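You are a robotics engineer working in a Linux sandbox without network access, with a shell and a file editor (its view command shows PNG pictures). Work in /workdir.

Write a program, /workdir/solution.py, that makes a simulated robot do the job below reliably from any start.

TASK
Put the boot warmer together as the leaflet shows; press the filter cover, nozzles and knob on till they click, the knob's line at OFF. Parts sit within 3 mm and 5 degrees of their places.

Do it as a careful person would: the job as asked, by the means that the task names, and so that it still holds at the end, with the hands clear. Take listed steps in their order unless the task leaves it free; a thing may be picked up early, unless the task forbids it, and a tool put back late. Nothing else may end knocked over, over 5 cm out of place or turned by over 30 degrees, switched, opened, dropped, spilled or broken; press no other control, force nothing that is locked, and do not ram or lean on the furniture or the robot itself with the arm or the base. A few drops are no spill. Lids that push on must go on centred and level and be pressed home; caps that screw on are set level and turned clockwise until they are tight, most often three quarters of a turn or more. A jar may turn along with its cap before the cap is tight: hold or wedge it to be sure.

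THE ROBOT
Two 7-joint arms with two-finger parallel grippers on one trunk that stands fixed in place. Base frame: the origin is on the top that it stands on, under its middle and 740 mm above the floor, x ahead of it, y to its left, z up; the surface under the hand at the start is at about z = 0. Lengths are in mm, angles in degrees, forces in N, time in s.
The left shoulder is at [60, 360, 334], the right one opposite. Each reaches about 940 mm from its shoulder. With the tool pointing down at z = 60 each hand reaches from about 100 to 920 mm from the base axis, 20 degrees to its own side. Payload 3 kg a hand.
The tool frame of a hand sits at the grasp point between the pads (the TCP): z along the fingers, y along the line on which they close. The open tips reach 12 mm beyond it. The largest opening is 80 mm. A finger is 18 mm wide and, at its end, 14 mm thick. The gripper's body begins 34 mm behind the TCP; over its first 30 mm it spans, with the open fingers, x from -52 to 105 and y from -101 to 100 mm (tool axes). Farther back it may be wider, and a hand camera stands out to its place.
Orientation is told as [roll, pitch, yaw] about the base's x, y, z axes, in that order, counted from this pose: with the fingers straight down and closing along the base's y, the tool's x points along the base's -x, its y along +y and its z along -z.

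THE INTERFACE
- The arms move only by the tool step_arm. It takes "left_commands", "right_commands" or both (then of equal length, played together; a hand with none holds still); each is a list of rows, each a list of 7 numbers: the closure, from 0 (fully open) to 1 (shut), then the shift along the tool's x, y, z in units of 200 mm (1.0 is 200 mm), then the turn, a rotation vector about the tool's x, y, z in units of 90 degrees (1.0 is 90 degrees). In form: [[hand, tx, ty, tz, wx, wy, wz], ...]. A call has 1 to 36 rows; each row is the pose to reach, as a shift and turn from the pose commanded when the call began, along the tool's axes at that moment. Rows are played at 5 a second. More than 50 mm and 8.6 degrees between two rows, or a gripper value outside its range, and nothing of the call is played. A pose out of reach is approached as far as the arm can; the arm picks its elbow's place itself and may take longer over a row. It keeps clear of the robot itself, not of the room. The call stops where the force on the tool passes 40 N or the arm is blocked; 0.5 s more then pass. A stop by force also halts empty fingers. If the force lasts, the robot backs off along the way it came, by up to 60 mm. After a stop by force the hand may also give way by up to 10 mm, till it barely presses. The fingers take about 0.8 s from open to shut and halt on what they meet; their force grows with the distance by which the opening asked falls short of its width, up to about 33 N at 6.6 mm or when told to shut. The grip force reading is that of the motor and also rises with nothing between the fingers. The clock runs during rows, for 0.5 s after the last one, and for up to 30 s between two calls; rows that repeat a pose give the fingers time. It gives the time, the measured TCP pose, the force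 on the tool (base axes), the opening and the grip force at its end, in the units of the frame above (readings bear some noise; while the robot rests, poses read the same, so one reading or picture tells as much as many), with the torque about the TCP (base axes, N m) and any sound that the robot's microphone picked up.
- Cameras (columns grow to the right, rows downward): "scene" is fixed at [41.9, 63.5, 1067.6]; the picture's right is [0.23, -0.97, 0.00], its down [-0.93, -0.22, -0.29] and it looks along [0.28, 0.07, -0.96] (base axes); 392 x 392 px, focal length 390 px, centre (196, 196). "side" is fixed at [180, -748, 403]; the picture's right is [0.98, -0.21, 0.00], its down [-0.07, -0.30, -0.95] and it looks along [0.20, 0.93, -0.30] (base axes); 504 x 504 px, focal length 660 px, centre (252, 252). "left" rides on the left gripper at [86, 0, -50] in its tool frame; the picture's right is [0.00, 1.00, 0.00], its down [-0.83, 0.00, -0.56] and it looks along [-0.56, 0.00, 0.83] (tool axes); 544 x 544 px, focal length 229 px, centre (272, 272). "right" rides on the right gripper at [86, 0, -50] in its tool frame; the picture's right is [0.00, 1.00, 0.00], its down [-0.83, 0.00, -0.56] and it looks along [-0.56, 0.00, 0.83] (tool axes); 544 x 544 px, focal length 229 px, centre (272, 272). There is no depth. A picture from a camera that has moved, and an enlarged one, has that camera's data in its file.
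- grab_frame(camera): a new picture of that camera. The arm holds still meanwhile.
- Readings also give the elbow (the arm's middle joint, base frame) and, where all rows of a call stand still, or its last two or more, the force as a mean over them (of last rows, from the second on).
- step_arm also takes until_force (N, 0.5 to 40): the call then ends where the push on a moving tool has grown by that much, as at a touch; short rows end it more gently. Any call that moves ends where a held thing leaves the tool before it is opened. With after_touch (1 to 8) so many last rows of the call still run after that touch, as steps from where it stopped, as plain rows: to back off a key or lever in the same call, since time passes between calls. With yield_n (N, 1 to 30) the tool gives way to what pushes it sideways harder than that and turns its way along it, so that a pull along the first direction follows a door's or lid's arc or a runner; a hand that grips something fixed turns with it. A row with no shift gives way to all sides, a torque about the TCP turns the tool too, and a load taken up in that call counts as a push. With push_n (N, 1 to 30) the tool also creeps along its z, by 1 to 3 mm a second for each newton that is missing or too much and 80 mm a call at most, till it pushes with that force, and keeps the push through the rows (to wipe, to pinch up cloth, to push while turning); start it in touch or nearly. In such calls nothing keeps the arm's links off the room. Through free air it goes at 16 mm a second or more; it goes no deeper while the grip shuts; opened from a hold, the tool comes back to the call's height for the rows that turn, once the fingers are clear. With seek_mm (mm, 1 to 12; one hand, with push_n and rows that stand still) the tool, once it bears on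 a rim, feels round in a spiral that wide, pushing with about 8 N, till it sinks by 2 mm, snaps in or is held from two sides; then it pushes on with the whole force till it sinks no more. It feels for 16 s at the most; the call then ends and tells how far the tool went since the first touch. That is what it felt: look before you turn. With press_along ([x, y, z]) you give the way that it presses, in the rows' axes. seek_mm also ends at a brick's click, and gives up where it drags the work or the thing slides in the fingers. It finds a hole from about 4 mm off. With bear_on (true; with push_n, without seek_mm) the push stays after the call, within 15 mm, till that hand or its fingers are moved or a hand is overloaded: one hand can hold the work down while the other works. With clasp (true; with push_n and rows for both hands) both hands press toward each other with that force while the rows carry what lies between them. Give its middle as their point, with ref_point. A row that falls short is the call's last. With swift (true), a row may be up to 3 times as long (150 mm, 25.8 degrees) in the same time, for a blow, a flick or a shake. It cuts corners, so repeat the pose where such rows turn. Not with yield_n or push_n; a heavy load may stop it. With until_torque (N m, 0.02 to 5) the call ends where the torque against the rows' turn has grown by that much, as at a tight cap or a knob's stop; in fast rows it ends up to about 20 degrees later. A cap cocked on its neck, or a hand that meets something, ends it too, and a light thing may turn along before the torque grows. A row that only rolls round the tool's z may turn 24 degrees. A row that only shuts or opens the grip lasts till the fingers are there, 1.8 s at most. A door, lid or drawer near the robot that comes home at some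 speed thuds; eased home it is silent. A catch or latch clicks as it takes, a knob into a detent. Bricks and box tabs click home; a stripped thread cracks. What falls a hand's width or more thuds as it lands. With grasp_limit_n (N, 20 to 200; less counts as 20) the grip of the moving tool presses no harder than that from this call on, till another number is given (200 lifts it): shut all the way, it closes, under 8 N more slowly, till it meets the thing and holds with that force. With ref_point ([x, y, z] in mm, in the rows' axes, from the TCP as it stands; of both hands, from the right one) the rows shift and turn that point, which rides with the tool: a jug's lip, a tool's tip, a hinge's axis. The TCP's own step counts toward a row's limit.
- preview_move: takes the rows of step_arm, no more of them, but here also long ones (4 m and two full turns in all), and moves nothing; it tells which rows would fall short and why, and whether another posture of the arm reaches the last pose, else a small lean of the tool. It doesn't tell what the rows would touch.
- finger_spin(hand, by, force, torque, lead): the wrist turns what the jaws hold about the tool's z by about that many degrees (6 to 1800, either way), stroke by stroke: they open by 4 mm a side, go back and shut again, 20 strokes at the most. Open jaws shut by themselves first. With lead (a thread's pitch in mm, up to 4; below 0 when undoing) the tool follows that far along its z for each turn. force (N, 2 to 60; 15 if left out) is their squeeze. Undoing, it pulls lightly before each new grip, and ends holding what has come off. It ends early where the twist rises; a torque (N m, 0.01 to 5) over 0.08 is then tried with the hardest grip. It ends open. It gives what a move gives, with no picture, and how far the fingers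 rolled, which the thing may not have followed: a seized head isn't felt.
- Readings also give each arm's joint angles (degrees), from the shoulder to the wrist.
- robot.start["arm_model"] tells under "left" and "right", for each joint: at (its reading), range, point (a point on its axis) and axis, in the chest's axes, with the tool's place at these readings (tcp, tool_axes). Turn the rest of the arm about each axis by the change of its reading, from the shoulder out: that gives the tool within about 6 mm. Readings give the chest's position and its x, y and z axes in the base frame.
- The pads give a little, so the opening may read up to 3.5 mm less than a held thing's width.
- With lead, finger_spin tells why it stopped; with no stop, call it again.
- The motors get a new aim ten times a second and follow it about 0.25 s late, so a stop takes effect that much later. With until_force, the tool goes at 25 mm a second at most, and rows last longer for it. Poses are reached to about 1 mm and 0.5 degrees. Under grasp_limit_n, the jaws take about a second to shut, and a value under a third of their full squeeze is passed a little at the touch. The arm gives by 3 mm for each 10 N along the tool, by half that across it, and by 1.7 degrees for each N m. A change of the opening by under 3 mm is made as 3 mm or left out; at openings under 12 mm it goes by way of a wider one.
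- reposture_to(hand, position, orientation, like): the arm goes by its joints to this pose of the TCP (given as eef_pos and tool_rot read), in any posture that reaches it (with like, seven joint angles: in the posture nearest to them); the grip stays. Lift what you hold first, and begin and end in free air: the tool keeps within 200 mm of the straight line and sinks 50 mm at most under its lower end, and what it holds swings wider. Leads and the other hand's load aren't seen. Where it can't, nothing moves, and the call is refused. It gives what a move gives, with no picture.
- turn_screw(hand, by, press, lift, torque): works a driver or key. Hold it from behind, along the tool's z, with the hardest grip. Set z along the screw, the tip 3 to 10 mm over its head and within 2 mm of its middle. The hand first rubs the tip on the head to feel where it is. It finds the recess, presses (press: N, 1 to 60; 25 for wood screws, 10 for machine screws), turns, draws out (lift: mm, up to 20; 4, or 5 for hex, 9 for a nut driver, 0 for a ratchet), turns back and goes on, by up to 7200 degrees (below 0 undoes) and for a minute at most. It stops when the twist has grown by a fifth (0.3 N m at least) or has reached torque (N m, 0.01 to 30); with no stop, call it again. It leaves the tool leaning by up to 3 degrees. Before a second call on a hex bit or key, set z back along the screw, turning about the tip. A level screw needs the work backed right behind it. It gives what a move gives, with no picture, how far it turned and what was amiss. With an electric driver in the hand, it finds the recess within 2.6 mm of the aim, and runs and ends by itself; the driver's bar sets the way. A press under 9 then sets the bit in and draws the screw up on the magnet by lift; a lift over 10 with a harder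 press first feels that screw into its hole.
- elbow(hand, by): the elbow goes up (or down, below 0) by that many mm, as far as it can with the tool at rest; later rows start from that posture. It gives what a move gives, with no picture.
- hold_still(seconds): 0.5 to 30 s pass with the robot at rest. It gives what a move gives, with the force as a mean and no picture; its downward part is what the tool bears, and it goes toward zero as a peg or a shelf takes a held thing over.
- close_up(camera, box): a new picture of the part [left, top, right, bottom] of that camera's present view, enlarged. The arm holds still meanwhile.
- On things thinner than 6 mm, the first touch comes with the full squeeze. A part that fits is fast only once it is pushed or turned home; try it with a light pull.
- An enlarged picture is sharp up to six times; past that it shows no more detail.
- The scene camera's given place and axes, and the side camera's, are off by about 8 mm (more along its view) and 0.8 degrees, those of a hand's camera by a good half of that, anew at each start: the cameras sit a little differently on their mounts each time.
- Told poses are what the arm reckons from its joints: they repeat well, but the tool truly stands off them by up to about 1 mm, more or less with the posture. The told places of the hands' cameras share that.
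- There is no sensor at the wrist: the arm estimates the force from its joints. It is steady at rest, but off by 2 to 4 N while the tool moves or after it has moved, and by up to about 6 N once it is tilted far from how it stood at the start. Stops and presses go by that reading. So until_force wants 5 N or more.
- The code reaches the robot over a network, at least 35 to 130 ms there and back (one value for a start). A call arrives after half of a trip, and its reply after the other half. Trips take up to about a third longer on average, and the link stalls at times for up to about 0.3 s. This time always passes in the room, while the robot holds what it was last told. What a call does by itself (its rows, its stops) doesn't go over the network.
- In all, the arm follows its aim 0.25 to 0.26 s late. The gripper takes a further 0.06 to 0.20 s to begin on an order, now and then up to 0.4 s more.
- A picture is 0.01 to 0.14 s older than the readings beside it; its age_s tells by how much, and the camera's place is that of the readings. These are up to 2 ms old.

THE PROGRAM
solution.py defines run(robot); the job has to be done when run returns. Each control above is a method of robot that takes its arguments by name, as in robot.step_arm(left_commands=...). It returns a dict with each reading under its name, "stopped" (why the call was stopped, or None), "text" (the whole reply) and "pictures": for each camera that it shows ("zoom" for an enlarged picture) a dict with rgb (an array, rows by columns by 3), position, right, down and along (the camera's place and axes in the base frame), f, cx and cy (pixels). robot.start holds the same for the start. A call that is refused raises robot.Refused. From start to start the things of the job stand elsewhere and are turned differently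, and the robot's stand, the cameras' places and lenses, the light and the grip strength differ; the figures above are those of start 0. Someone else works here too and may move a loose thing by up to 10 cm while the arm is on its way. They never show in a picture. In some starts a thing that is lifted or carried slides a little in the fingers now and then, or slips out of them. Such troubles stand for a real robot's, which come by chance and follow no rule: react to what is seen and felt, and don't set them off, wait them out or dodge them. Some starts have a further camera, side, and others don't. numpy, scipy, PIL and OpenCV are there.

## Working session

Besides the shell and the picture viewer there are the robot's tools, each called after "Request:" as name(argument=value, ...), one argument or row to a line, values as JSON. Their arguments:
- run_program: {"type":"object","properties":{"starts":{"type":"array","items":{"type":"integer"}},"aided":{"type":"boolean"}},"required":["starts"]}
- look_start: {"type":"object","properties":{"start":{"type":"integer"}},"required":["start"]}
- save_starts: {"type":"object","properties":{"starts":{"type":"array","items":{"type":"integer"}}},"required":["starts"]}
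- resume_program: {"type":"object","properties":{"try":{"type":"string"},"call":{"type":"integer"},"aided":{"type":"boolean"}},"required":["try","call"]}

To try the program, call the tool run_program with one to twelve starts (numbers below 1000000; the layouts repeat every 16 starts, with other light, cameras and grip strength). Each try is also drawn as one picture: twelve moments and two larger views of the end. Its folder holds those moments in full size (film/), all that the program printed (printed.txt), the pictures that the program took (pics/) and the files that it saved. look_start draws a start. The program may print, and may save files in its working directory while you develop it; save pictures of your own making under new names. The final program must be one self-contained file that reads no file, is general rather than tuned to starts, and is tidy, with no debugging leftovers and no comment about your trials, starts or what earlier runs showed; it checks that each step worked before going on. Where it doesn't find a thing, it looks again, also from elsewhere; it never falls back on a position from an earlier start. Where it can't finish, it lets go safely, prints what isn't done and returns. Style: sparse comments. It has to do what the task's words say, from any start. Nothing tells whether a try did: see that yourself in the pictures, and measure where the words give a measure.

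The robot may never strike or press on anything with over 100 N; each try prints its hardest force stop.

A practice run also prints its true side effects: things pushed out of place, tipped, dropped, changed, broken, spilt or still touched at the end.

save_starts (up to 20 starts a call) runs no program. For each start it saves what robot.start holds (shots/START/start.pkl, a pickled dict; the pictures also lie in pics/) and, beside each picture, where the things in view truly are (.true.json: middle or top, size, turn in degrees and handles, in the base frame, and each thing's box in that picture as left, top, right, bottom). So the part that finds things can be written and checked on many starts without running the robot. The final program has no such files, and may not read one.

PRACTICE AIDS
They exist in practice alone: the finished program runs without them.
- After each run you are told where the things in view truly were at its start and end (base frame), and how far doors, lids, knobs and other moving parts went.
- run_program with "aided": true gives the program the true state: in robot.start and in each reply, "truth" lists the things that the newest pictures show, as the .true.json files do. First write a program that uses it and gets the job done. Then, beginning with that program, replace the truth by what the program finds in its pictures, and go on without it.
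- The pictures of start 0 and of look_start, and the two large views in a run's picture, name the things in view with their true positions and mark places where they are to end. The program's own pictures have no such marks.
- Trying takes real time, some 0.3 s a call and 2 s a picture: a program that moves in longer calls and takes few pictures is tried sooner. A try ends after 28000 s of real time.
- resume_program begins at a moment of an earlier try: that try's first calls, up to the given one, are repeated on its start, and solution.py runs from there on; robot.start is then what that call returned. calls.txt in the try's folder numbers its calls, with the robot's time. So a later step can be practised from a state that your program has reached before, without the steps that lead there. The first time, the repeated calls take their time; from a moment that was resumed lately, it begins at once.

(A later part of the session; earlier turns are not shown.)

```bash
cd /workdir; cat src/a_geometry.py src/b_arm.py src/c_things.py
```

```text
"""Assembles the boot warmer in the leaflet's order, with both arms and their hand cameras."""
import functools
import itertools

import cv2
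import numpy as np
from scipy.ndimage import gaussian_filter1d
from scipy.sparse.csgraph import dijkstra
from scipy.spatial.transform import Rotation

X, Y, Z = np.eye(3)
TOOL_DOWN = np.diag([-1.0, 1.0, -1.0])
HANDS = ("left", "right")


# ---------------------------------------------------------------- geometry

def unit(v):
    v = np.asarray(v, float)
    return v / np.maximum(np.linalg.norm(v, axis=-1, keepdims=True), 1e-9)


def turn(axis, degrees):
    return Rotation.from_rotvec(np.multiply.outer(degrees, axis), degrees=True).as_matrix()


def pose(p=(0, 0, 0), R=np.eye(3)):
    T = np.eye(4)
    T[:3, :3], T[:3, 3] = R, p
    return T


def shifted(T, by):
    T = T.copy()
    T[..., :3, 3] += by
    return T


def place(T, points):
    return np.asarray(points, float) @ np.swapaxes(T[..., :3, :3], -1, -2) + T[..., None, :3, 3]


def gap_between(A, B):
    angle = Rotation.from_matrix(A[:3, :3].T @ B[:3, :3]).magnitude()
    return np.linalg.norm(A[:3, 3] - B[:3, 3]), np.degrees(angle)


def ring(r, z, n=36):
    a = np.arange(n) * 2 * np.pi / n
    return np.stack([r * np.cos(a), r * np.sin(a), np.full(n, float(z))], 1)


def corners(low, high):
    return np.array(list(itertools.product(*zip(low, high))), float)


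def skin(low, high, spacing):
    """Points over the surface of a box."""
    axes = [np.linspace(a, b, max(2, int(np.ceil((b - a) / spacing)) + 1)) for a, b in zip(low, high)]
    grid = np.stack(np.meshgrid(*axes), -1).reshape(-1, 3)
    return grid[((grid == low) | (grid == high)).any(1)]


class Solid:
    """A box, or a cylinder along its own z."""

    def __init__(self, low, high, round_=False, T=np.eye(4)):
        self.low, self.high, self.round = np.array(low, float), np.array(high, float), round_
        self.T, self.half = T, (self.high - self.low) / 2
        self.R = T[:3, :3]
        self.centre = T[:3, 3] + self.R @ (self.low + self.half)
        self.reach = np.linalg.norm(self.half)

    def at(self, T):
        return Solid(self.low, self.high, self.round, T @ self.T)

    def distance(self, points):
        p = (points - self.centre) @ self.R
        if self.round:
            d = np.stack([np.hypot(p[..., 0], p[..., 1]) - self.half[0], abs(p[..., 2]) - self.half[2]], -1)
        else:
            d = abs(p) - self.half
        return np.linalg.norm(np.maximum(d, 0), axis=-1) + np.minimum(d.max(-1), 0)

    def entry(self, eye, rays, grow=0.0):
        """At which multiple of each ray from the eye the solid begins; infinite where it is missed."""
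        o, d = (eye - self.centre) @ self.R, rays @ self.R
        d = np.where(abs(d) < 1e-9, 1e-9, d)
        half = self.half + grow
        t = np.stack([(-half - o) / d, (half - o) / d])
        enter, leave = t.min(0).max(-1), t.max(0).min(-1)
        if self.round:
            a, b = d[..., 0] ** 2 + d[..., 1] ** 2, d[..., :2] @ o[:2]
            root = np.sqrt(np.maximum(b * b - a * (o[:2] @ o[:2] - half[0] ** 2), 0))
            enter, leave = np.maximum(enter, (-b - root) / a), np.minimum(leave, (-b + root) / a)
        return np.where((enter < leave) & (leave > 0), enter, np.inf)


def cylinder(r, z0, z1, x=0.0, y=0.0):
    return Solid((x - r, y - r, z0), (x + r, y + r, z1), True)


# ---------------------------------------------------------------- the arms' shape and kinematics

PALM = [Solid((-23, -101, -62), (23, 101, -33)), Solid((-32, -104, -104), (32, 104, -62)),
        Solid((-53, -24, -82), (-25, 24, -41)), Solid((72, -15, -83), (110, 15, -46)),
        Solid((30, -7, -110), (80, 7, -68)), Solid((-45, -100, -158), (45, 90, -104))]
PALM_POINTS = np.vstack([skin(s.low, s.high, 14 if s.high[2] > -50 else 22) for s in PALM])


def fingers(gap):
    sections = [(-6, 12, 0, 14, 9), (-16, -6, 6, 20, 10), (-34, -16, 11, 26, 11)]
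    return [Solid((-w, min(s * (gap / 2 + a), s * (gap / 2 + b)), z0), (w, max(s * (gap / 2 + a), s * (gap / 2 + b)), z1))
            for z0, z1, a, b, w in sections for s in (-1, 1)]


def finger_points(gap):
    return np.vstack([skin(s.low, s.high, 9.5) for s in fingers(gap)])


class Chain:
    """Kinematics of one arm, for whole batches of postures, and spheres that cover its links."""

    def __init__(self, model, chest):
        self.rest = np.array(model["at"], float)
        self.low, self.high = np.array(model["range"], float).T
        self.points = place(chest, model["point"])
        self.axes = unit(np.array(model["axis"]) @ chest[:3, :3].T)
        tool = Rotation.from_matrix(np.array(model["tool_axes"]).T).as_matrix()
        self.tool = chest @ pose(model["tcp"], tool)
        self.shoulder = self.points[0]
        cross = np.cross(np.eye(3), self.axes[:, None])
        self.skew, self.skew2 = cross, cross @ cross
        self.cover_links()

    def cover_links(self):
        shoulder, upper, elbow, wrist, flange = self.points[[0, 2, 3, 4, 6]]
        a2, a4, a6 = self.axes[[1, 3, 5]]
        up = unit(upper - shoulder)
        fore = self.axes[4] * np.sign(self.axes[4] @ (wrist - elbow))
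        down = self.tool[:3, 2]
        neck = flange - down * ((flange - wrist) @ down)
        rods = [(0, shoulder - 200 * Z, shoulder, 60, 5), (1, shoulder - 72 * a2, shoulder + 72 * a2, 60, 4),
                (1, shoulder - 70 * Z - 35 * a2, shoulder - 70 * Z - 35 * a2, 62, 1),
                (2, shoulder + 70 * up + 35 * a2, shoulder + 260 * up, 62, 5),
                (3, elbow - 55 * a4, elbow + 55 * a4, 60, 3), (3, upper - 50 * up, elbow, 58, 3),
                (4, elbow, wrist - 300 * fore, 60, 3), (5, wrist - 280 * fore, wrist - 215 * fore, 60, 3),
                (5, wrist - 170 * fore + 55 * a6, wrist - 50 * fore + 85 * a6, 40, 5),
                (5, wrist + 5 * a6, wrist + 82 * a6, 52, 3), (6, wrist, neck, 54, 3),
                (6, neck - 35 * down, neck + 62 * down, 50, 4)]
        self.link = np.concatenate([[rod[0]] * rod[4] for rod in rods])
        self.balls = np.vstack([np.linspace(a, b, n) for _, a, b, _, n in rods])
        self.radii = np.concatenate([[float(rod[3])] * rod[4] for rod in rods])
        hand = [(0, y, z, 40) for y in (-72, -25, 25, 72) for z in (-68, -122)]
        hand += [(91, 0, -64, 26), (55, 0, -85, 20), (-38, 0, -62, 30), (0, -42, -10, 28), (0, 42, -10, 28)]
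        hand = np.array(hand, float)
        self.link = np.concatenate([self.link, [7] * len(hand)])
        self.balls = np.vstack([self.balls, place(self.tool, hand[:, :3])])
        self.radii = np.concatenate([self.radii, hand[:, 3]])

    def motions(self, q):
        """How each link has moved from rest: [..., 8, 4, 4]."""
        angle = np.radians(q - self.rest)[..., None, None]
        R = np.eye(3) + np.sin(angle) * self.skew + (1 - np.cos(angle)) * self.skew2
        step = np.zeros(R.shape[:-2] + (4, 4))
        step[..., :3, :3], step[..., 3, 3] = R, 1
        step[..., :3, 3] = self.points - (R @ self.points[..., None])[..., 0]
        out = [np.broadcast_to(np.eye(4), step.shape[:-3] + (4, 4))]
        for j in range(7):
            out.append(out[-1] @ step[..., j, :, :])
        return np.stack(out, -3)

    def forward(self, q):
        return self.motions(q)[..., 7, :, :] @ self.tool

    def spheres(self, q):
        M = self.motions(q)[..., self.link, :, :]
        return (M[..., :3, :3] @ self.balls[..., None])[..., 0] + M[..., :3, 3]

    def solve(self, T, q, rounds=40, margin=3.0):
        """Moves the postures q [n, 7] by the least that brings the tool to T; also tells which arrived."""
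        q, T = np.array(q, float), np.broadcast_to(T, (len(q), 4, 4))
        arrived, busy = np.zeros(len(q), bool), np.arange(len(q))
        for _ in range(rounds):
            M = self.motions(q[busy])
            now = M[:, 7] @ self.tool
            spin = Rotation.from_matrix(T[busy, :3, :3] @ now[:, :3, :3].transpose(0, 2, 1)).as_rotvec()
            error = np.hstack([(T[busy, :3, 3] - now[:, :3, 3]) / 300, spin])
            done = np.linalg.norm(error, axis=1) < 1e-3
            arrived[busy[done]] = True
            busy, M, now, error = busy[~done], M[~done, :7], now[~done], error[~done]
            if not len(busy):
                break
            axes = (M[..., :3, :3] @ self.axes[..., None])[..., 0]
            points = (M[..., :3, :3] @ self.points[..., None])[..., 0] + M[..., :3, 3]
            Jt = np.concatenate([np.cross(axes, now[:, None, :3, 3] - points) / 300, axes], -1)
            stuck = (q[busy] <= self.low + margin) | (q[busy] >= self.high - margin)
            Jt = Jt * np.where(stuck, 0.3, 1.0)[..., None]
            step = Jt @ np.linalg.solve(Jt.transpose(0, 2, 1) @ Jt + 2e-3 * np.eye(6), error[..., None])
            step = np.degrees(step[..., 0]) * np.where(stuck, 0.3, 1.0)
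            step /= np.maximum(abs(step).max(1, keepdims=True) / 25, 1)
            q[busy] = np.clip(q[busy] + step, self.low + margin, self.high - margin)
        return q, arrived


# ---------------------------------------------------------------- the things on the table

class Kind:
    """The shape of a sort of thing. Its frame has the origin under its middle and z up, as it is fitted."""

    def __init__(self, name, colour, pieces, solids, grips=(), spins=1):
        self.name, self.colour, self.solids = name, colour, solids
        self.pieces = pieces    # convex sets of points that together give its outline
        self.grips = grips      # where the pads may take it: a height on its axis, and how far the tips pass that
        self.spins = spins      # how many turns about z fit its place equally well
        points = np.vstack(pieces)
        self.size = points.max(0) - points.min(0)
        self.height = self.size[2]
        self.middle = (points.max(0) + points.min(0)) / 2
        self.round = solids[0].round
        self.shell = np.vstack([np.vstack([ring(s.half[0], z, 10) for z in np.linspace(0, self.height, 3 + int(self.height / 20))])
                                if s.round else skin(s.low, s.high, 20) for s in solids[:1]])

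    def resting(self, R):
        """The pose in which it lies on z = 0 over the origin, turned by R."""
        points = np.vstack(self.pieces) @ R.T
        middle = R @ self.middle
        return pose((-middle[0], -middle[1], -points[:, 2].min()), R)


def turned(name, colour, *profiles, **more):
    pieces = [np.vstack([ring(r, z, 48) for r, z in profile]) for profile in profiles]
    points = np.vstack(pieces)
    return Kind(name, colour, pieces, [cylinder(points[:, 0].max(), 0, points[:, 2].max())], **more)


def tube(name, colour, h):
    return turned(name, colour, [(14.5, 0), (16, 1.5), (16, h - 1.5), (14.5, h)], spins=24,
                  grips=((h - 19, 9), (h - 12, 4), (h / 2, 9), (h / 2, 4)))


FILTER = turned("air filter", "blue", [(22.5, 0), (22.5, 24)], grips=((20, 4.5), (12, 8)), spins=24)
COVER = turned("filter cover", "white", [(29.5, 0), (29.5, 28)], grips=((18, 9), (22, 5)), spins=24)
KNOB = turned("timer knob", "red", [(15, 0), (15, 18.5), (13.5, 20)], grips=((14, 9), (16, 5), (10, 7)))
NOZZLE = turned("nozzle", "teal", [(20, 0), (20, 14)],
                [(20, 14), (22, 17), (22, 28), (17.5, 38), (15, 40), (0.5, 42)],
                grips=((22.5, 9), (24.5, 4.5)), spins=24)
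LONG_TUBE, SHORT_TUBE = tube("long tube", "dark", 160), tube("short tube", "white", 100)
CARTRIDGE = Kind("charcoal cartridge", "orange", [corners((-20, -9, 0), (20, 9, 42))],
                 [Solid((-20, -9, 0), (20, 9, 42))], grips=((32, 9), (37, 5), (21, 5)), spins=2)
TUBES = (LONG_TUBE, SHORT_TUBE)
KIT = {FILTER: 1, COVER: 1, CARTRIDGE: 2, KNOB: 1, LONG_TUBE: 2, SHORT_TUBE: 2, NOZZLE: 4}

DECK = 60.0
SOCKETS = [(x, 42.0) for x in (-135.0, -45.0, 45.0, 135.0)]
SLOTS = [(-72.0, -40.0), (72.0, -40.0)]
WELL, SHAFT = (0.0, -40.0), (132.0, -40.0)
BASE = Kind("warmer base", "dark",
            [np.vstack([ring(5, z, 16) + (x, y, 0) for x in (-160, 160) for y in (-75, 75) for z in (3, 57)])]
            + [np.vstack([ring(21, z) + (*xy, 0) for z in (DECK, 86)]) for xy in SOCKETS],
            [Solid((-165, -80, 0), (165, 80, DECK)), cylinder(26, DECK, 76, *WELL), cylinder(3, DECK, 74, *SHAFT)]
            + [cylinder(21, DECK, 86, *xy) for xy in SOCKETS]
            + [Solid((x - 24.5, y - 13.5, DECK), (x + 24.5, y + 13.5, 78)) for x, y in SLOTS])
COLLAR = turned("socket", "dark", [(21, 0), (21, 26)], grips=((14, 9),))
BOARD = Kind("peg board", "brown", [corners((-62.5, -62.5, 0), (62.5, 62.5, 16))],
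             [Solid((-62.5, -62.5, 0), (62.5, 62.5, 16))]
             + [cylinder(12, 16, 36, x, y) for x in (-35, 35) for y in (-35, 35)])
LEAN = pose(R=turn(X, -28))
LEAFLET = Kind("leaflet", "white", [place(LEAN, corners((-210, 0, 0), (210, 1, 300)))],
               [Solid((-210, 0, 0), (210, 60, 300), T=LEAN)])

TABLE = Solid((-400, -1500, -100), (1200, 1500, 0))
FIXTURES = [TABLE, Solid((735, -1500, 0), (900, 1500, 1500)), cylinder(46, 0, 105),
            Solid((-100, -30, 90), (62, 30, 135)), Solid((-250, -25, 135), (22, 25, 1100))]
UNSEEN = [Solid((-60, -1500, 0), (735, 1500, 180)), Solid((420, -1500, 0), (735, 1500, 285))]


class Thing:
    def __init__(self, kind, T):
        self.kind, self.T, self.fitted = kind, T, False

    @property
    def solids(self):
        return [s.at(self.T) for s in self.kind.solids]

    @property
    def middle(self):
        return place(self.T, self.kind.middle)[0]

    @property
    def upright(self):
        return self.T[2, 2] > 0.9


class Step:
    """One part of the leaflet: where it goes on the base, and how far it slides to get there."""

    def __init__(self, kind, xy, z, depth, clicks=False):
        self.kind, self.seat, self.depth, self.clicks = kind, pose((*xy, z)), depth, clicks
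        self.part = None


def leaflet_steps():
    tubes = [LONG_TUBE, LONG_TUBE, SHORT_TUBE, SHORT_TUBE]
    return ([Step(FILTER, WELL, DECK, 16), Step(COVER, WELL, DECK, 24, True)]
            + [Step(CARTRIDGE, xy, DECK, 18) for xy in SLOTS] + [Step(KNOB, SHAFT, DECK, 14, True)]
            + [Step(kind, xy, DECK, 26) for kind, xy in zip(tubes, SOCKETS)]
            + [Step(NOZZLE, xy, DECK + kind.height - 14, 14, True) for kind, xy in zip(tubes[::-1], SOCKETS[::-1])])
```

```bash
cd /workdir; cat src/d_plan.py
```

```text
# ---------------------------------------------------------------- planning

FAR = 60.0
PLAY = 14.0         # the jaws open this much wider than the part
STAND_OFF = 55.0    # the hand looks from this far above before it goes for a part
HOVER = 20.0        # a part is looked at this far above the rim that takes it
SLIDE = 43.0        # the base may be slid this far to make room for a hand
SWINGS = (0, -22, 22, -45, 45, -70, 70)
PARKED = {"left": np.array([40, -55, 0, 80, 0, 115, -45.0]), "right": np.array([0, -55, 0, 80, 0, 115, -45.0])}


def other_hand(hand):
    return HANDS[hand == "left"]


def room(points, solids, radii=0.0):
    """The least distance from each set of points [n, m, 3] to the solids."""
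    centre = points.mean(1)
    spread = (np.linalg.norm(points - centre[:, None], axis=2) + radii).max(1)
    least = np.full(len(points), FAR)
    for solid in solids:
        near = solid.distance(centre) < spread + FAR
        if near.any():
            least[near] = np.minimum(least[near], (solid.distance(points[near]) - radii).min(1))
    return least


def sphere_gaps(a, ra, b, rb):
    square = (a * a).sum(-1)[..., None] + (b * b).sum(-1)[..., None, :] - 2 * a @ np.swapaxes(b, -1, -2)
    return np.sqrt(np.maximum(square, 0)) - np.asarray(ra)[..., None] - rb


def hand_room(T, gap, solids):
    """Spare distance around the hand at the poses T."""
    return np.minimum(room(place(T, PALM_POINTS), solids) - 4, room(place(T, finger_points(gap)), solids) - 1.5)


class Grasp:
    """The tool's pose in the frame of a part: spun round its axis, then tilted about the closing line."""

    def __init__(self, kind, grip, spin, tilt):
        R = turn(Z, spin) @ TOOL_DOWN @ turn(Y, tilt)
        self.T = pose(grip[0] * Z - (12 - grip[1]) * R[:, 2], R)
        self.spin, self.tilt = spin, tilt
        self.width = kind.size[0] if kind.round else abs(R[:, 1]) @ kind.size
        self.gap = min(self.width + PLAY, 79.0)


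@functools.lru_cache(None)
def grasp_families(kind):
    """Grasps that differ only in their spin, with a handicap for each family; the best come first."""
    families = []
    tilts = [*range(-165, 181, 15), -7.5, 7.5, 22.5, 37.5, 52.5]
    for (rank, grip), tilt in itertools.product(enumerate(kind.grips), tilts):
        for offset in (0,) if kind.round else (0, 90):
            grasps = [Grasp(kind, grip, spin, tilt) for spin in range(offset, 360, 15 if kind.round else 180)]
            if room(place(grasps[0].T[None], PALM_POINTS), kind.solids)[0] > 4:
                poor_view = 4 * (tilt < -15) + (tilt < 0) + 2 * (45 < tilt < 75)
                families.append((abs(tilt) / 15 + poor_view + 2 * rank + offset / 30 + 3 * (tilt % 15 > 0), grasps))
    return sorted(families, key=lambda family: family[0])


class Option:
    """A way for one hand to be at a part: its posture there, and the one above from which it comes."""

    def __init__(self, hand, grasp, q, q_above, cost):
        self.hand, self.grasp, self.q, self.q_above, self.cost = hand, grasp, q, q_above, cost


class Transfer:
    def __init__(self, part, goal, pick, put, cost):
        self.part, self.goal, self.pick, self.put, self.cost = part, goal, pick, put, cost


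class Planner:
    def __init__(self, start):
        chest = pose(start["chest position"], np.array(start["chest axes"]).T)
        self.chains = {h: Chain(start["arm_model"][h], chest) for h in HANDS}
        self.q = {h: np.array(start[h + "_joint angles"], float) for h in HANDS}
        self.things = []
        self.base = self.home = None
        self.unseen = list(UNSEEN)
        self.bare_table = np.zeros((0, 3))
        self.shunned = []
        self.random = np.random.default_rng(0)
        self.fixtures = list(FIXTURES)
        self.trunk = np.array([(*chain.shoulder[:2], z) for chain in self.chains.values() for z in (30, 70, 110, 150)])
        for chain in self.chains.values():
            x, y = chain.shoulder[:2]
            self.fixtures += [cylinder(74, 0, 85, x, y), cylinder(64, 85, 140, x, y),
                              Solid((x - 155, y - 96, 0), (x + 5, y + 96, 95))]

    def obstacles(self, without=()):
        return self.fixtures + self.unseen + [s for t in self.things if t not in without for s in t.solids]

    def loose(self, kind=None):
        return [t for t in self.things if t.kind in KIT and not t.fitted and kind in (None, t.kind)]

    def arm_room(self, hand, q, solids, other_q=None, load=None):
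        """Spare distance of the links from the room, from the other arm and from each other."""
        chain, other = self.chains[hand], self.chains[other_hand(hand)]
        balls, radii, link = chain.spheres(q), chain.radii, chain.link
        moving = (link >= 2) & (link < 7)
        spare = room(balls[:, moving], solids, radii[moving]) - 6
        others = other.spheres(PARKED[other_hand(hand)] if other_q is None else other_q)
        spare = np.minimum(spare, sphere_gaps(balls, radii, others, other.radii).min((1, 2)) - 16)
        spare = np.minimum(spare, sphere_gaps(balls[:, link == 7], radii[link == 7], self.trunk, 102).min((1, 2)))
        for outer, inner in (((link >= 5) & (radii < 60), link <= 2),
                             (link == 7, (link <= 5) & (radii > 39) & (radii != 52))):
            gaps = sphere_gaps(balls[:, outer], radii[outer], balls[:, inner], radii[inner])
            spare = np.minimum(spare, gaps.min((1, 2)) - 4)
        if load is not None:
            points = place(chain.forward(q), load)
            own = sphere_gaps(points, 0.0, balls[:, link <= 5], radii[link <= 5]).min((1, 2))
            theirs = sphere_gaps(points, 0.0, others, other.radii).min((1, 2))
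            spare = np.minimum.reduce([spare, own, theirs, room(points, solids)])
        return spare

    def clearance(self, hand, q, gap, solids, other_q=None, load=None):
        spare = self.arm_room(hand, q, solids, other_q, load)
        return np.minimum(spare, hand_room(self.chains[hand].forward(q), gap, solids))

    def postures(self, hand, T):
        """Postures with the elbow swung this way and that for each pose in T, and which of them reach it."""
        chain, count = self.chains[hand], len(SWINGS)
        wrist = T[:, :3, 3] - 207 * T[:, :3, 2] - chain.shoulder
        sign = np.sign(chain.axes[0, 2])
        q = np.tile([(swing, 25, -swing, 125, swing / 2, 55, -45.0) for swing in SWINGS], (len(T), 1))
        q[:, 0] += np.repeat(sign * np.degrees(np.arctan2(wrist[:, 1], wrist[:, 0])), count)
        T = np.repeat(T, count, 0)
        local = np.einsum("nij,ni->nj", chain.forward(q)[:, :3, :3], T[:, :3, 0])
        q[:, 6] += sign * np.degrees(np.arctan2(local[:, 1], local[:, 0]))
        q, arrived = chain.solve(T, np.clip(q, chain.low + 8, chain.high - 8))
        return q.reshape(-1, count, 7), arrived.reshape(-1, count)

    def strain(self, hand, q):
        """How awkward the postures are, and how far from the present one."""
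        chain = self.chains[hand]
        edge = np.minimum(q - chain.low, chain.high - q)
        return ((np.maximum(16 - edge, 0) ** 2).sum(-1) / 50 + np.maximum(45 - q[..., 3], 0) / 5
                + (abs(q[..., 2]) + abs(q[..., 4])) / 70 + np.maximum(abs(q[..., 4]) - 100, 0) / 4
                + abs(q - self.q[hand]).max(-1) / 150)

    def reach(self, hand, T, handicap=0.0, gap=80.0):
        """The easiest clear posture for any of the poses T, or None."""
        solids = self.obstacles()
        q, ok = self.postures(hand, T)
        cost, q = (self.strain(hand, q) + np.reshape(handicap, (-1, 1)))[ok], q[ok]
        clear = self.clearance(hand, q, gap, solids) > 12 if len(q) else ok
        return q[clear][cost[clear].argmin()] if clear.any() else None

    def options(self, hand, kind, T_part, grasps, solids, rise=STAND_OFF):
        """The best way to come down on the part with each of the grasps."""
        chain, gap = self.chains[hand], grasps[0].gap
        T = T_part @ np.array([g.T for g in grasps])
        lean = np.degrees(np.arccos(np.clip(-T[:, 2, 2], -1, 1)))
        allowed = (lean < (92 if kind in TUBES else 62)) & (abs(T[:, 2, 1]) < 0.2)
        for shunned_hand, T_shunned in self.shunned:
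            allowed &= (shunned_hand != hand) | (abs(T - T_shunned) * (60, 60, 60, 1) > 12).any((1, 2))
        keep, spare = np.flatnonzero(allowed), np.full(len(T), FAR)
        for part in (0, 0.35, 0.7, 1):
            if len(keep):
                near = [s for s in solids if s is not TABLE or part > 0]
                spare[keep] = np.minimum(spare[keep], hand_room(shifted(T[keep], part * rise * Z), gap, near))
                keep = keep[spare[keep] > 0]
        if len(keep):
            pinching = room(place(T[keep], finger_points(grasps[0].width)), solids)
            keep = keep[(hand_room(T[keep], gap, [TABLE]) > 0) & (pinching > -3)]
        if not len(keep):
            return []
        q, ok = self.postures(hand, T[keep])
        index, q = np.repeat(keep, q.shape[1])[ok.ravel()], q[ok]
        if not len(q):
            return []
        above, ok = chain.solve(shifted(T[index], rise * Z), q, 12)
        ok &= abs(above - q).max(1) < 0.35 * rise + 6
        links = np.minimum(self.arm_room(hand, q, solids), self.arm_room(hand, above, solids))
        cost = (np.maximum(self.strain(hand, q), self.strain(hand, above)) + np.maximum(24 - links, 0) / 5
                + np.maximum(18 - spare[index], 0) / 3 + (lean[index] / 25) ** 1.5 + 20 * abs(T[index, 2, 1]))
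        best = {index[i]: Option(hand, grasps[index[i]], q[i], above[i], cost[i])
                for i in np.argsort(-cost) if ok[i] and links[i] > 0}
        return list(best.values())

    def transfer(self, part, goal, rise, spins, fitting=False):
        """The cheapest way to take the part from where it is to the goal, or None."""
        kind, solids, best = part.kind, self.obstacles((part,)), None
        for handicap, grasps in grasp_families(kind):
            if best and handicap + 3 >= best.cost:
                break
            if fitting and not -15 <= grasps[0].tilt <= 90:
                continue
            for hand in HANDS:
                picks = self.options(hand, kind, part.T, grasps, solids)
                puts = self.options(hand, kind, goal, grasps, solids, rise) if picks else []
                for pick, put in itertools.product(picks, puts):
                    cost = handicap + pick.cost + put.cost + abs(pick.q - put.q).max() / 120
                    if (put.grasp.spin - pick.grasp.spin) % (360 / spins) == 0 and (not best or cost < best.cost):
                        best = Transfer(part, goal, pick, put, cost)
        return best

    def in_the_way(self, part, T, rise=STAND_OFF, more=()):
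        """The fewest loose things that keep the hands from the part at T; None if fixed ones do."""
        loose = [t for t in self.loose() if t is not part]
        solids, best, lowest = self.obstacles((part, *loose)) + list(more), None, np.inf
        for handicap, grasps in grasp_families(part.kind):
            if best == [] or handicap + 3 >= lowest:
                break
            for hand in HANDS:
                for option in self.options(hand, part.kind, T, grasps, solids, rise):
                    path = np.linspace(option.q, option.q_above, 4)
                    near = [t for t in loose if np.linalg.norm(t.middle - T[:3, 3]) < 330]
                    things = [t for t in near if self.clearance(hand, path, option.grasp.gap, t.solids).min() < 0]
                    cost = handicap + option.cost + 8 * len(things)
                    if cost < lowest:
                        best, lowest = things, cost
        return best

    def spots(self, part, avoid):
        """Bare places on the table where the part could wait, the roomiest first."""
        points = self.bare_table + 25 * Z
        spare = np.full(len(points), 125.0)
        for solid in self.obstacles((part,)):
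            if solid is not TABLE:
                low = max(part.kind.height, solid.centre[2] + solid.half[2]) < 50
                spare = np.minimum(spare, solid.distance(points) * (1.8 if low else 1))
        score = spare - 0.04 * np.linalg.norm(points - part.middle, axis=1) - 0.03 * abs(points[:, 0] - 400)
        for thing in avoid:
            score -= np.maximum(270 - np.linalg.norm(points - thing.middle, axis=1), 0)
        score[(spare < 45) | (np.linalg.norm(points - part.middle, axis=1) < 50)] = -np.inf
        while len(points) and np.isfinite(score.max()):
            best = score.argmax()
            yield self.bare_table[best]
            score[np.linalg.norm(points - points[best], axis=1) < 70] = -np.inf

    def set_aside(self, part, avoid):
        """A transfer that stands the part on a bare place away from the things to avoid, or None."""
        found = []
        for number, spot in enumerate(itertools.islice(self.spots(part, avoid), 8)):
            for spin in (0,) if part.kind.round else (0, 60, 120):
                transfer = self.transfer(part, pose(spot, self.base.T[:3, :3] @ turn(Z, spin)), STAND_OFF, 24)
                if transfer:
                    found.append((transfer.cost + 2 * number + spin / 60, transfer))
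                    break
            if len(found) == 2:
                break
        return min(found, key=lambda entry: entry[0])[1] if found else None

    def slide_base(self, part, waiting):
        """A slide of the base that lets a hand get at the part, or the move that has to come before it."""
        base, before = self.base, self.base.T
        for angle in (0, -35, 35, -70, 70):
            base.T = goal = shifted(self.home, SLIDE * turn(Z, angle) @ X)
            frees = gap_between(goal, before)[0] > 15 and self.in_the_way(part, part.T) is not None
            base.T = before
            struck = [t for t in self.things if t is not base and not t.fitted
                      and room(place(goal, BASE.shell)[None], t.solids)[0] < 5]
            if not frees or any(t.kind not in KIT or t in waiting for t in struck):
                continue
            if struck:
                return self.make_way(struck[0], (*waiting, part))
            shift, options = goal[:3, 3] - before[:3, 3], []
            for hand, xy in itertools.product(HANDS, SOCKETS):
                grasps = grasp_families(COLLAR)[0][1]
                for option in self.options(hand, COLLAR, before @ pose((*xy, DECK)), grasps, self.obstacles()):
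                    chain = self.chains[hand]
                    ends = np.array([option.q, option.q_above])
                    ends, ok = chain.solve(shifted(chain.forward(ends), shift), ends, 12)
                    if ok.all() and self.clearance(hand, ends, option.grasp.gap, self.obstacles((base,))).min() > 5:
                        options.append((option.cost + abs(xy[0]) / 20, xy, option))
            if options:
                cost, xy, option = min(options, key=lambda entry: entry[0])
                collar = Thing(COLLAR, before @ pose((*xy, DECK)))
                return Transfer(collar, shifted(collar.T, shift), option, None, cost)
        return None

    def make_way(self, part, waiting=()):
        """A move that frees the part: of the part itself, of a thing in its way, or of the base."""
        if len(waiting) > 3:
            return None
        blockers = self.in_the_way(part, part.T)
        if blockers is None:
            return self.slide_base(part, waiting)
        for thing in blockers:
            if transfer := thing not in waiting and self.make_way(thing, (*waiting, part)):
                return transfer
        return self.set_aside(part, waiting)

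    def next_transfer(self, step, seat):
        """What to move next for this step: its part to the seat, or something out of the way."""
        parts, rise = self.loose(step.kind), step.depth + HOVER
        if step.kind in TUBES:
            fitted = Thing(step.kind, seat)
            for thing in self.loose():
                near = np.linalg.norm((thing.middle - fitted.middle)[:2]) < 260
                if near and self.in_the_way(thing, thing.T, more=fitted.solids) is None:
                    if thing in parts:
                        parts = [thing]
                    elif transfer := self.make_way(thing, (fitted,)):
                        return transfer
        direct = [t for t in (self.transfer(part, seat, rise, step.kind.spins, True) for part in parts) if t]
        if direct:
            return min(direct, key=lambda t: t.cost)
        for thing in self.in_the_way(parts[0], seat, rise) or []:
            if transfer := self.make_way(thing, (Thing(step.kind, seat),)):
                return transfer
        return next(filter(None, map(self.make_way, parts)), None)

    def route(self, hand, goal, gap, held=None, load=None):
        """Postures that lead the arm to the goal along straight, clear lines of its joints, or None."""
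        chain, solids, start = self.chains[hand], self.obstacles((held,)), self.q[hand]

        def spare(q):
            return self.clearance(hand, q, gap, solids, self.q[other_hand(hand)], load)

        ends = spare(np.array([start, goal]))

        def passable(a, b):
            path = chain.spheres(np.linspace(a, b, 5))
            q = np.linspace(a, b, 3 + int(np.linalg.norm(np.diff(path, axis=0), axis=2).sum(0).max() / 14))
            tips = chain.forward(np.vstack([start, goal, q]))[:, :3, 3]
            away = np.linalg.norm(tips[2:, None] - tips[:2], axis=2)
            need = np.minimum(18, (np.minimum(ends, 18) - 1.5 + 0.1 * np.maximum(away - 25, 0)).min(1))
            return (spare(q) >= need).all()

        if passable(start, goal):
            return [goal]
        nodes = np.array([start, goal])
        verdicts = {(0, 1): False}
        for scatter in (0, 1, 2, 2, 3, 3):
            rises = np.repeat([[30.0, 70, 120, 190, 280]], 6, 0).ravel()
            seeds = start + np.repeat([0, 0, 0.35, 0.65, 1, 1], 5)[:, None] * (goal - start)
            seeds += scatter * self.random.normal(0, 8, seeds.shape)
            moves = rises[:, None] * (Z + np.repeat([0, 0.6, 0, 0, 0.6, 0], 5)[:, None] * X)
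            moves += scatter * self.random.normal(0, 0.2, moves.shape) * (rises[:, None] + 30)
            seeds = np.clip(seeds, chain.low + 5, chain.high - 5)
            more = chain.solve(shifted(chain.forward(seeds), moves), seeds, 20, 5)[0]
            nodes = np.vstack([nodes, more[spare(more) > min(18, ends.min() + 4)]])
            tips = chain.forward(nodes)[:, :3, 3]
            length = (20 + abs(nodes[:, None] - nodes).max(2) + np.linalg.norm(tips[:, None] - tips, axis=2) / 8
                      + (tips[:, None, 2] + tips[:, 2]) / 30)
            for _ in range(120):
                for (i, j), good in verdicts.items():
                    if not good:
                        length[i, j] = length[j, i] = np.inf
                total, before = dijkstra(length, indices=1, return_predecessors=True)
                if np.isinf(total[0]):
                    break
                path = [0]
                while path[-1] != 1:
                    path.append(before[path[-1]])
                for edge in zip(path, path[1:]):
                    if edge not in verdicts:
                        verdicts[edge] = passable(*nodes[list(edge)])
                    if not verdicts[edge]:
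                        break
                else:
                    return list(nodes[path[1:]])
        return None
```

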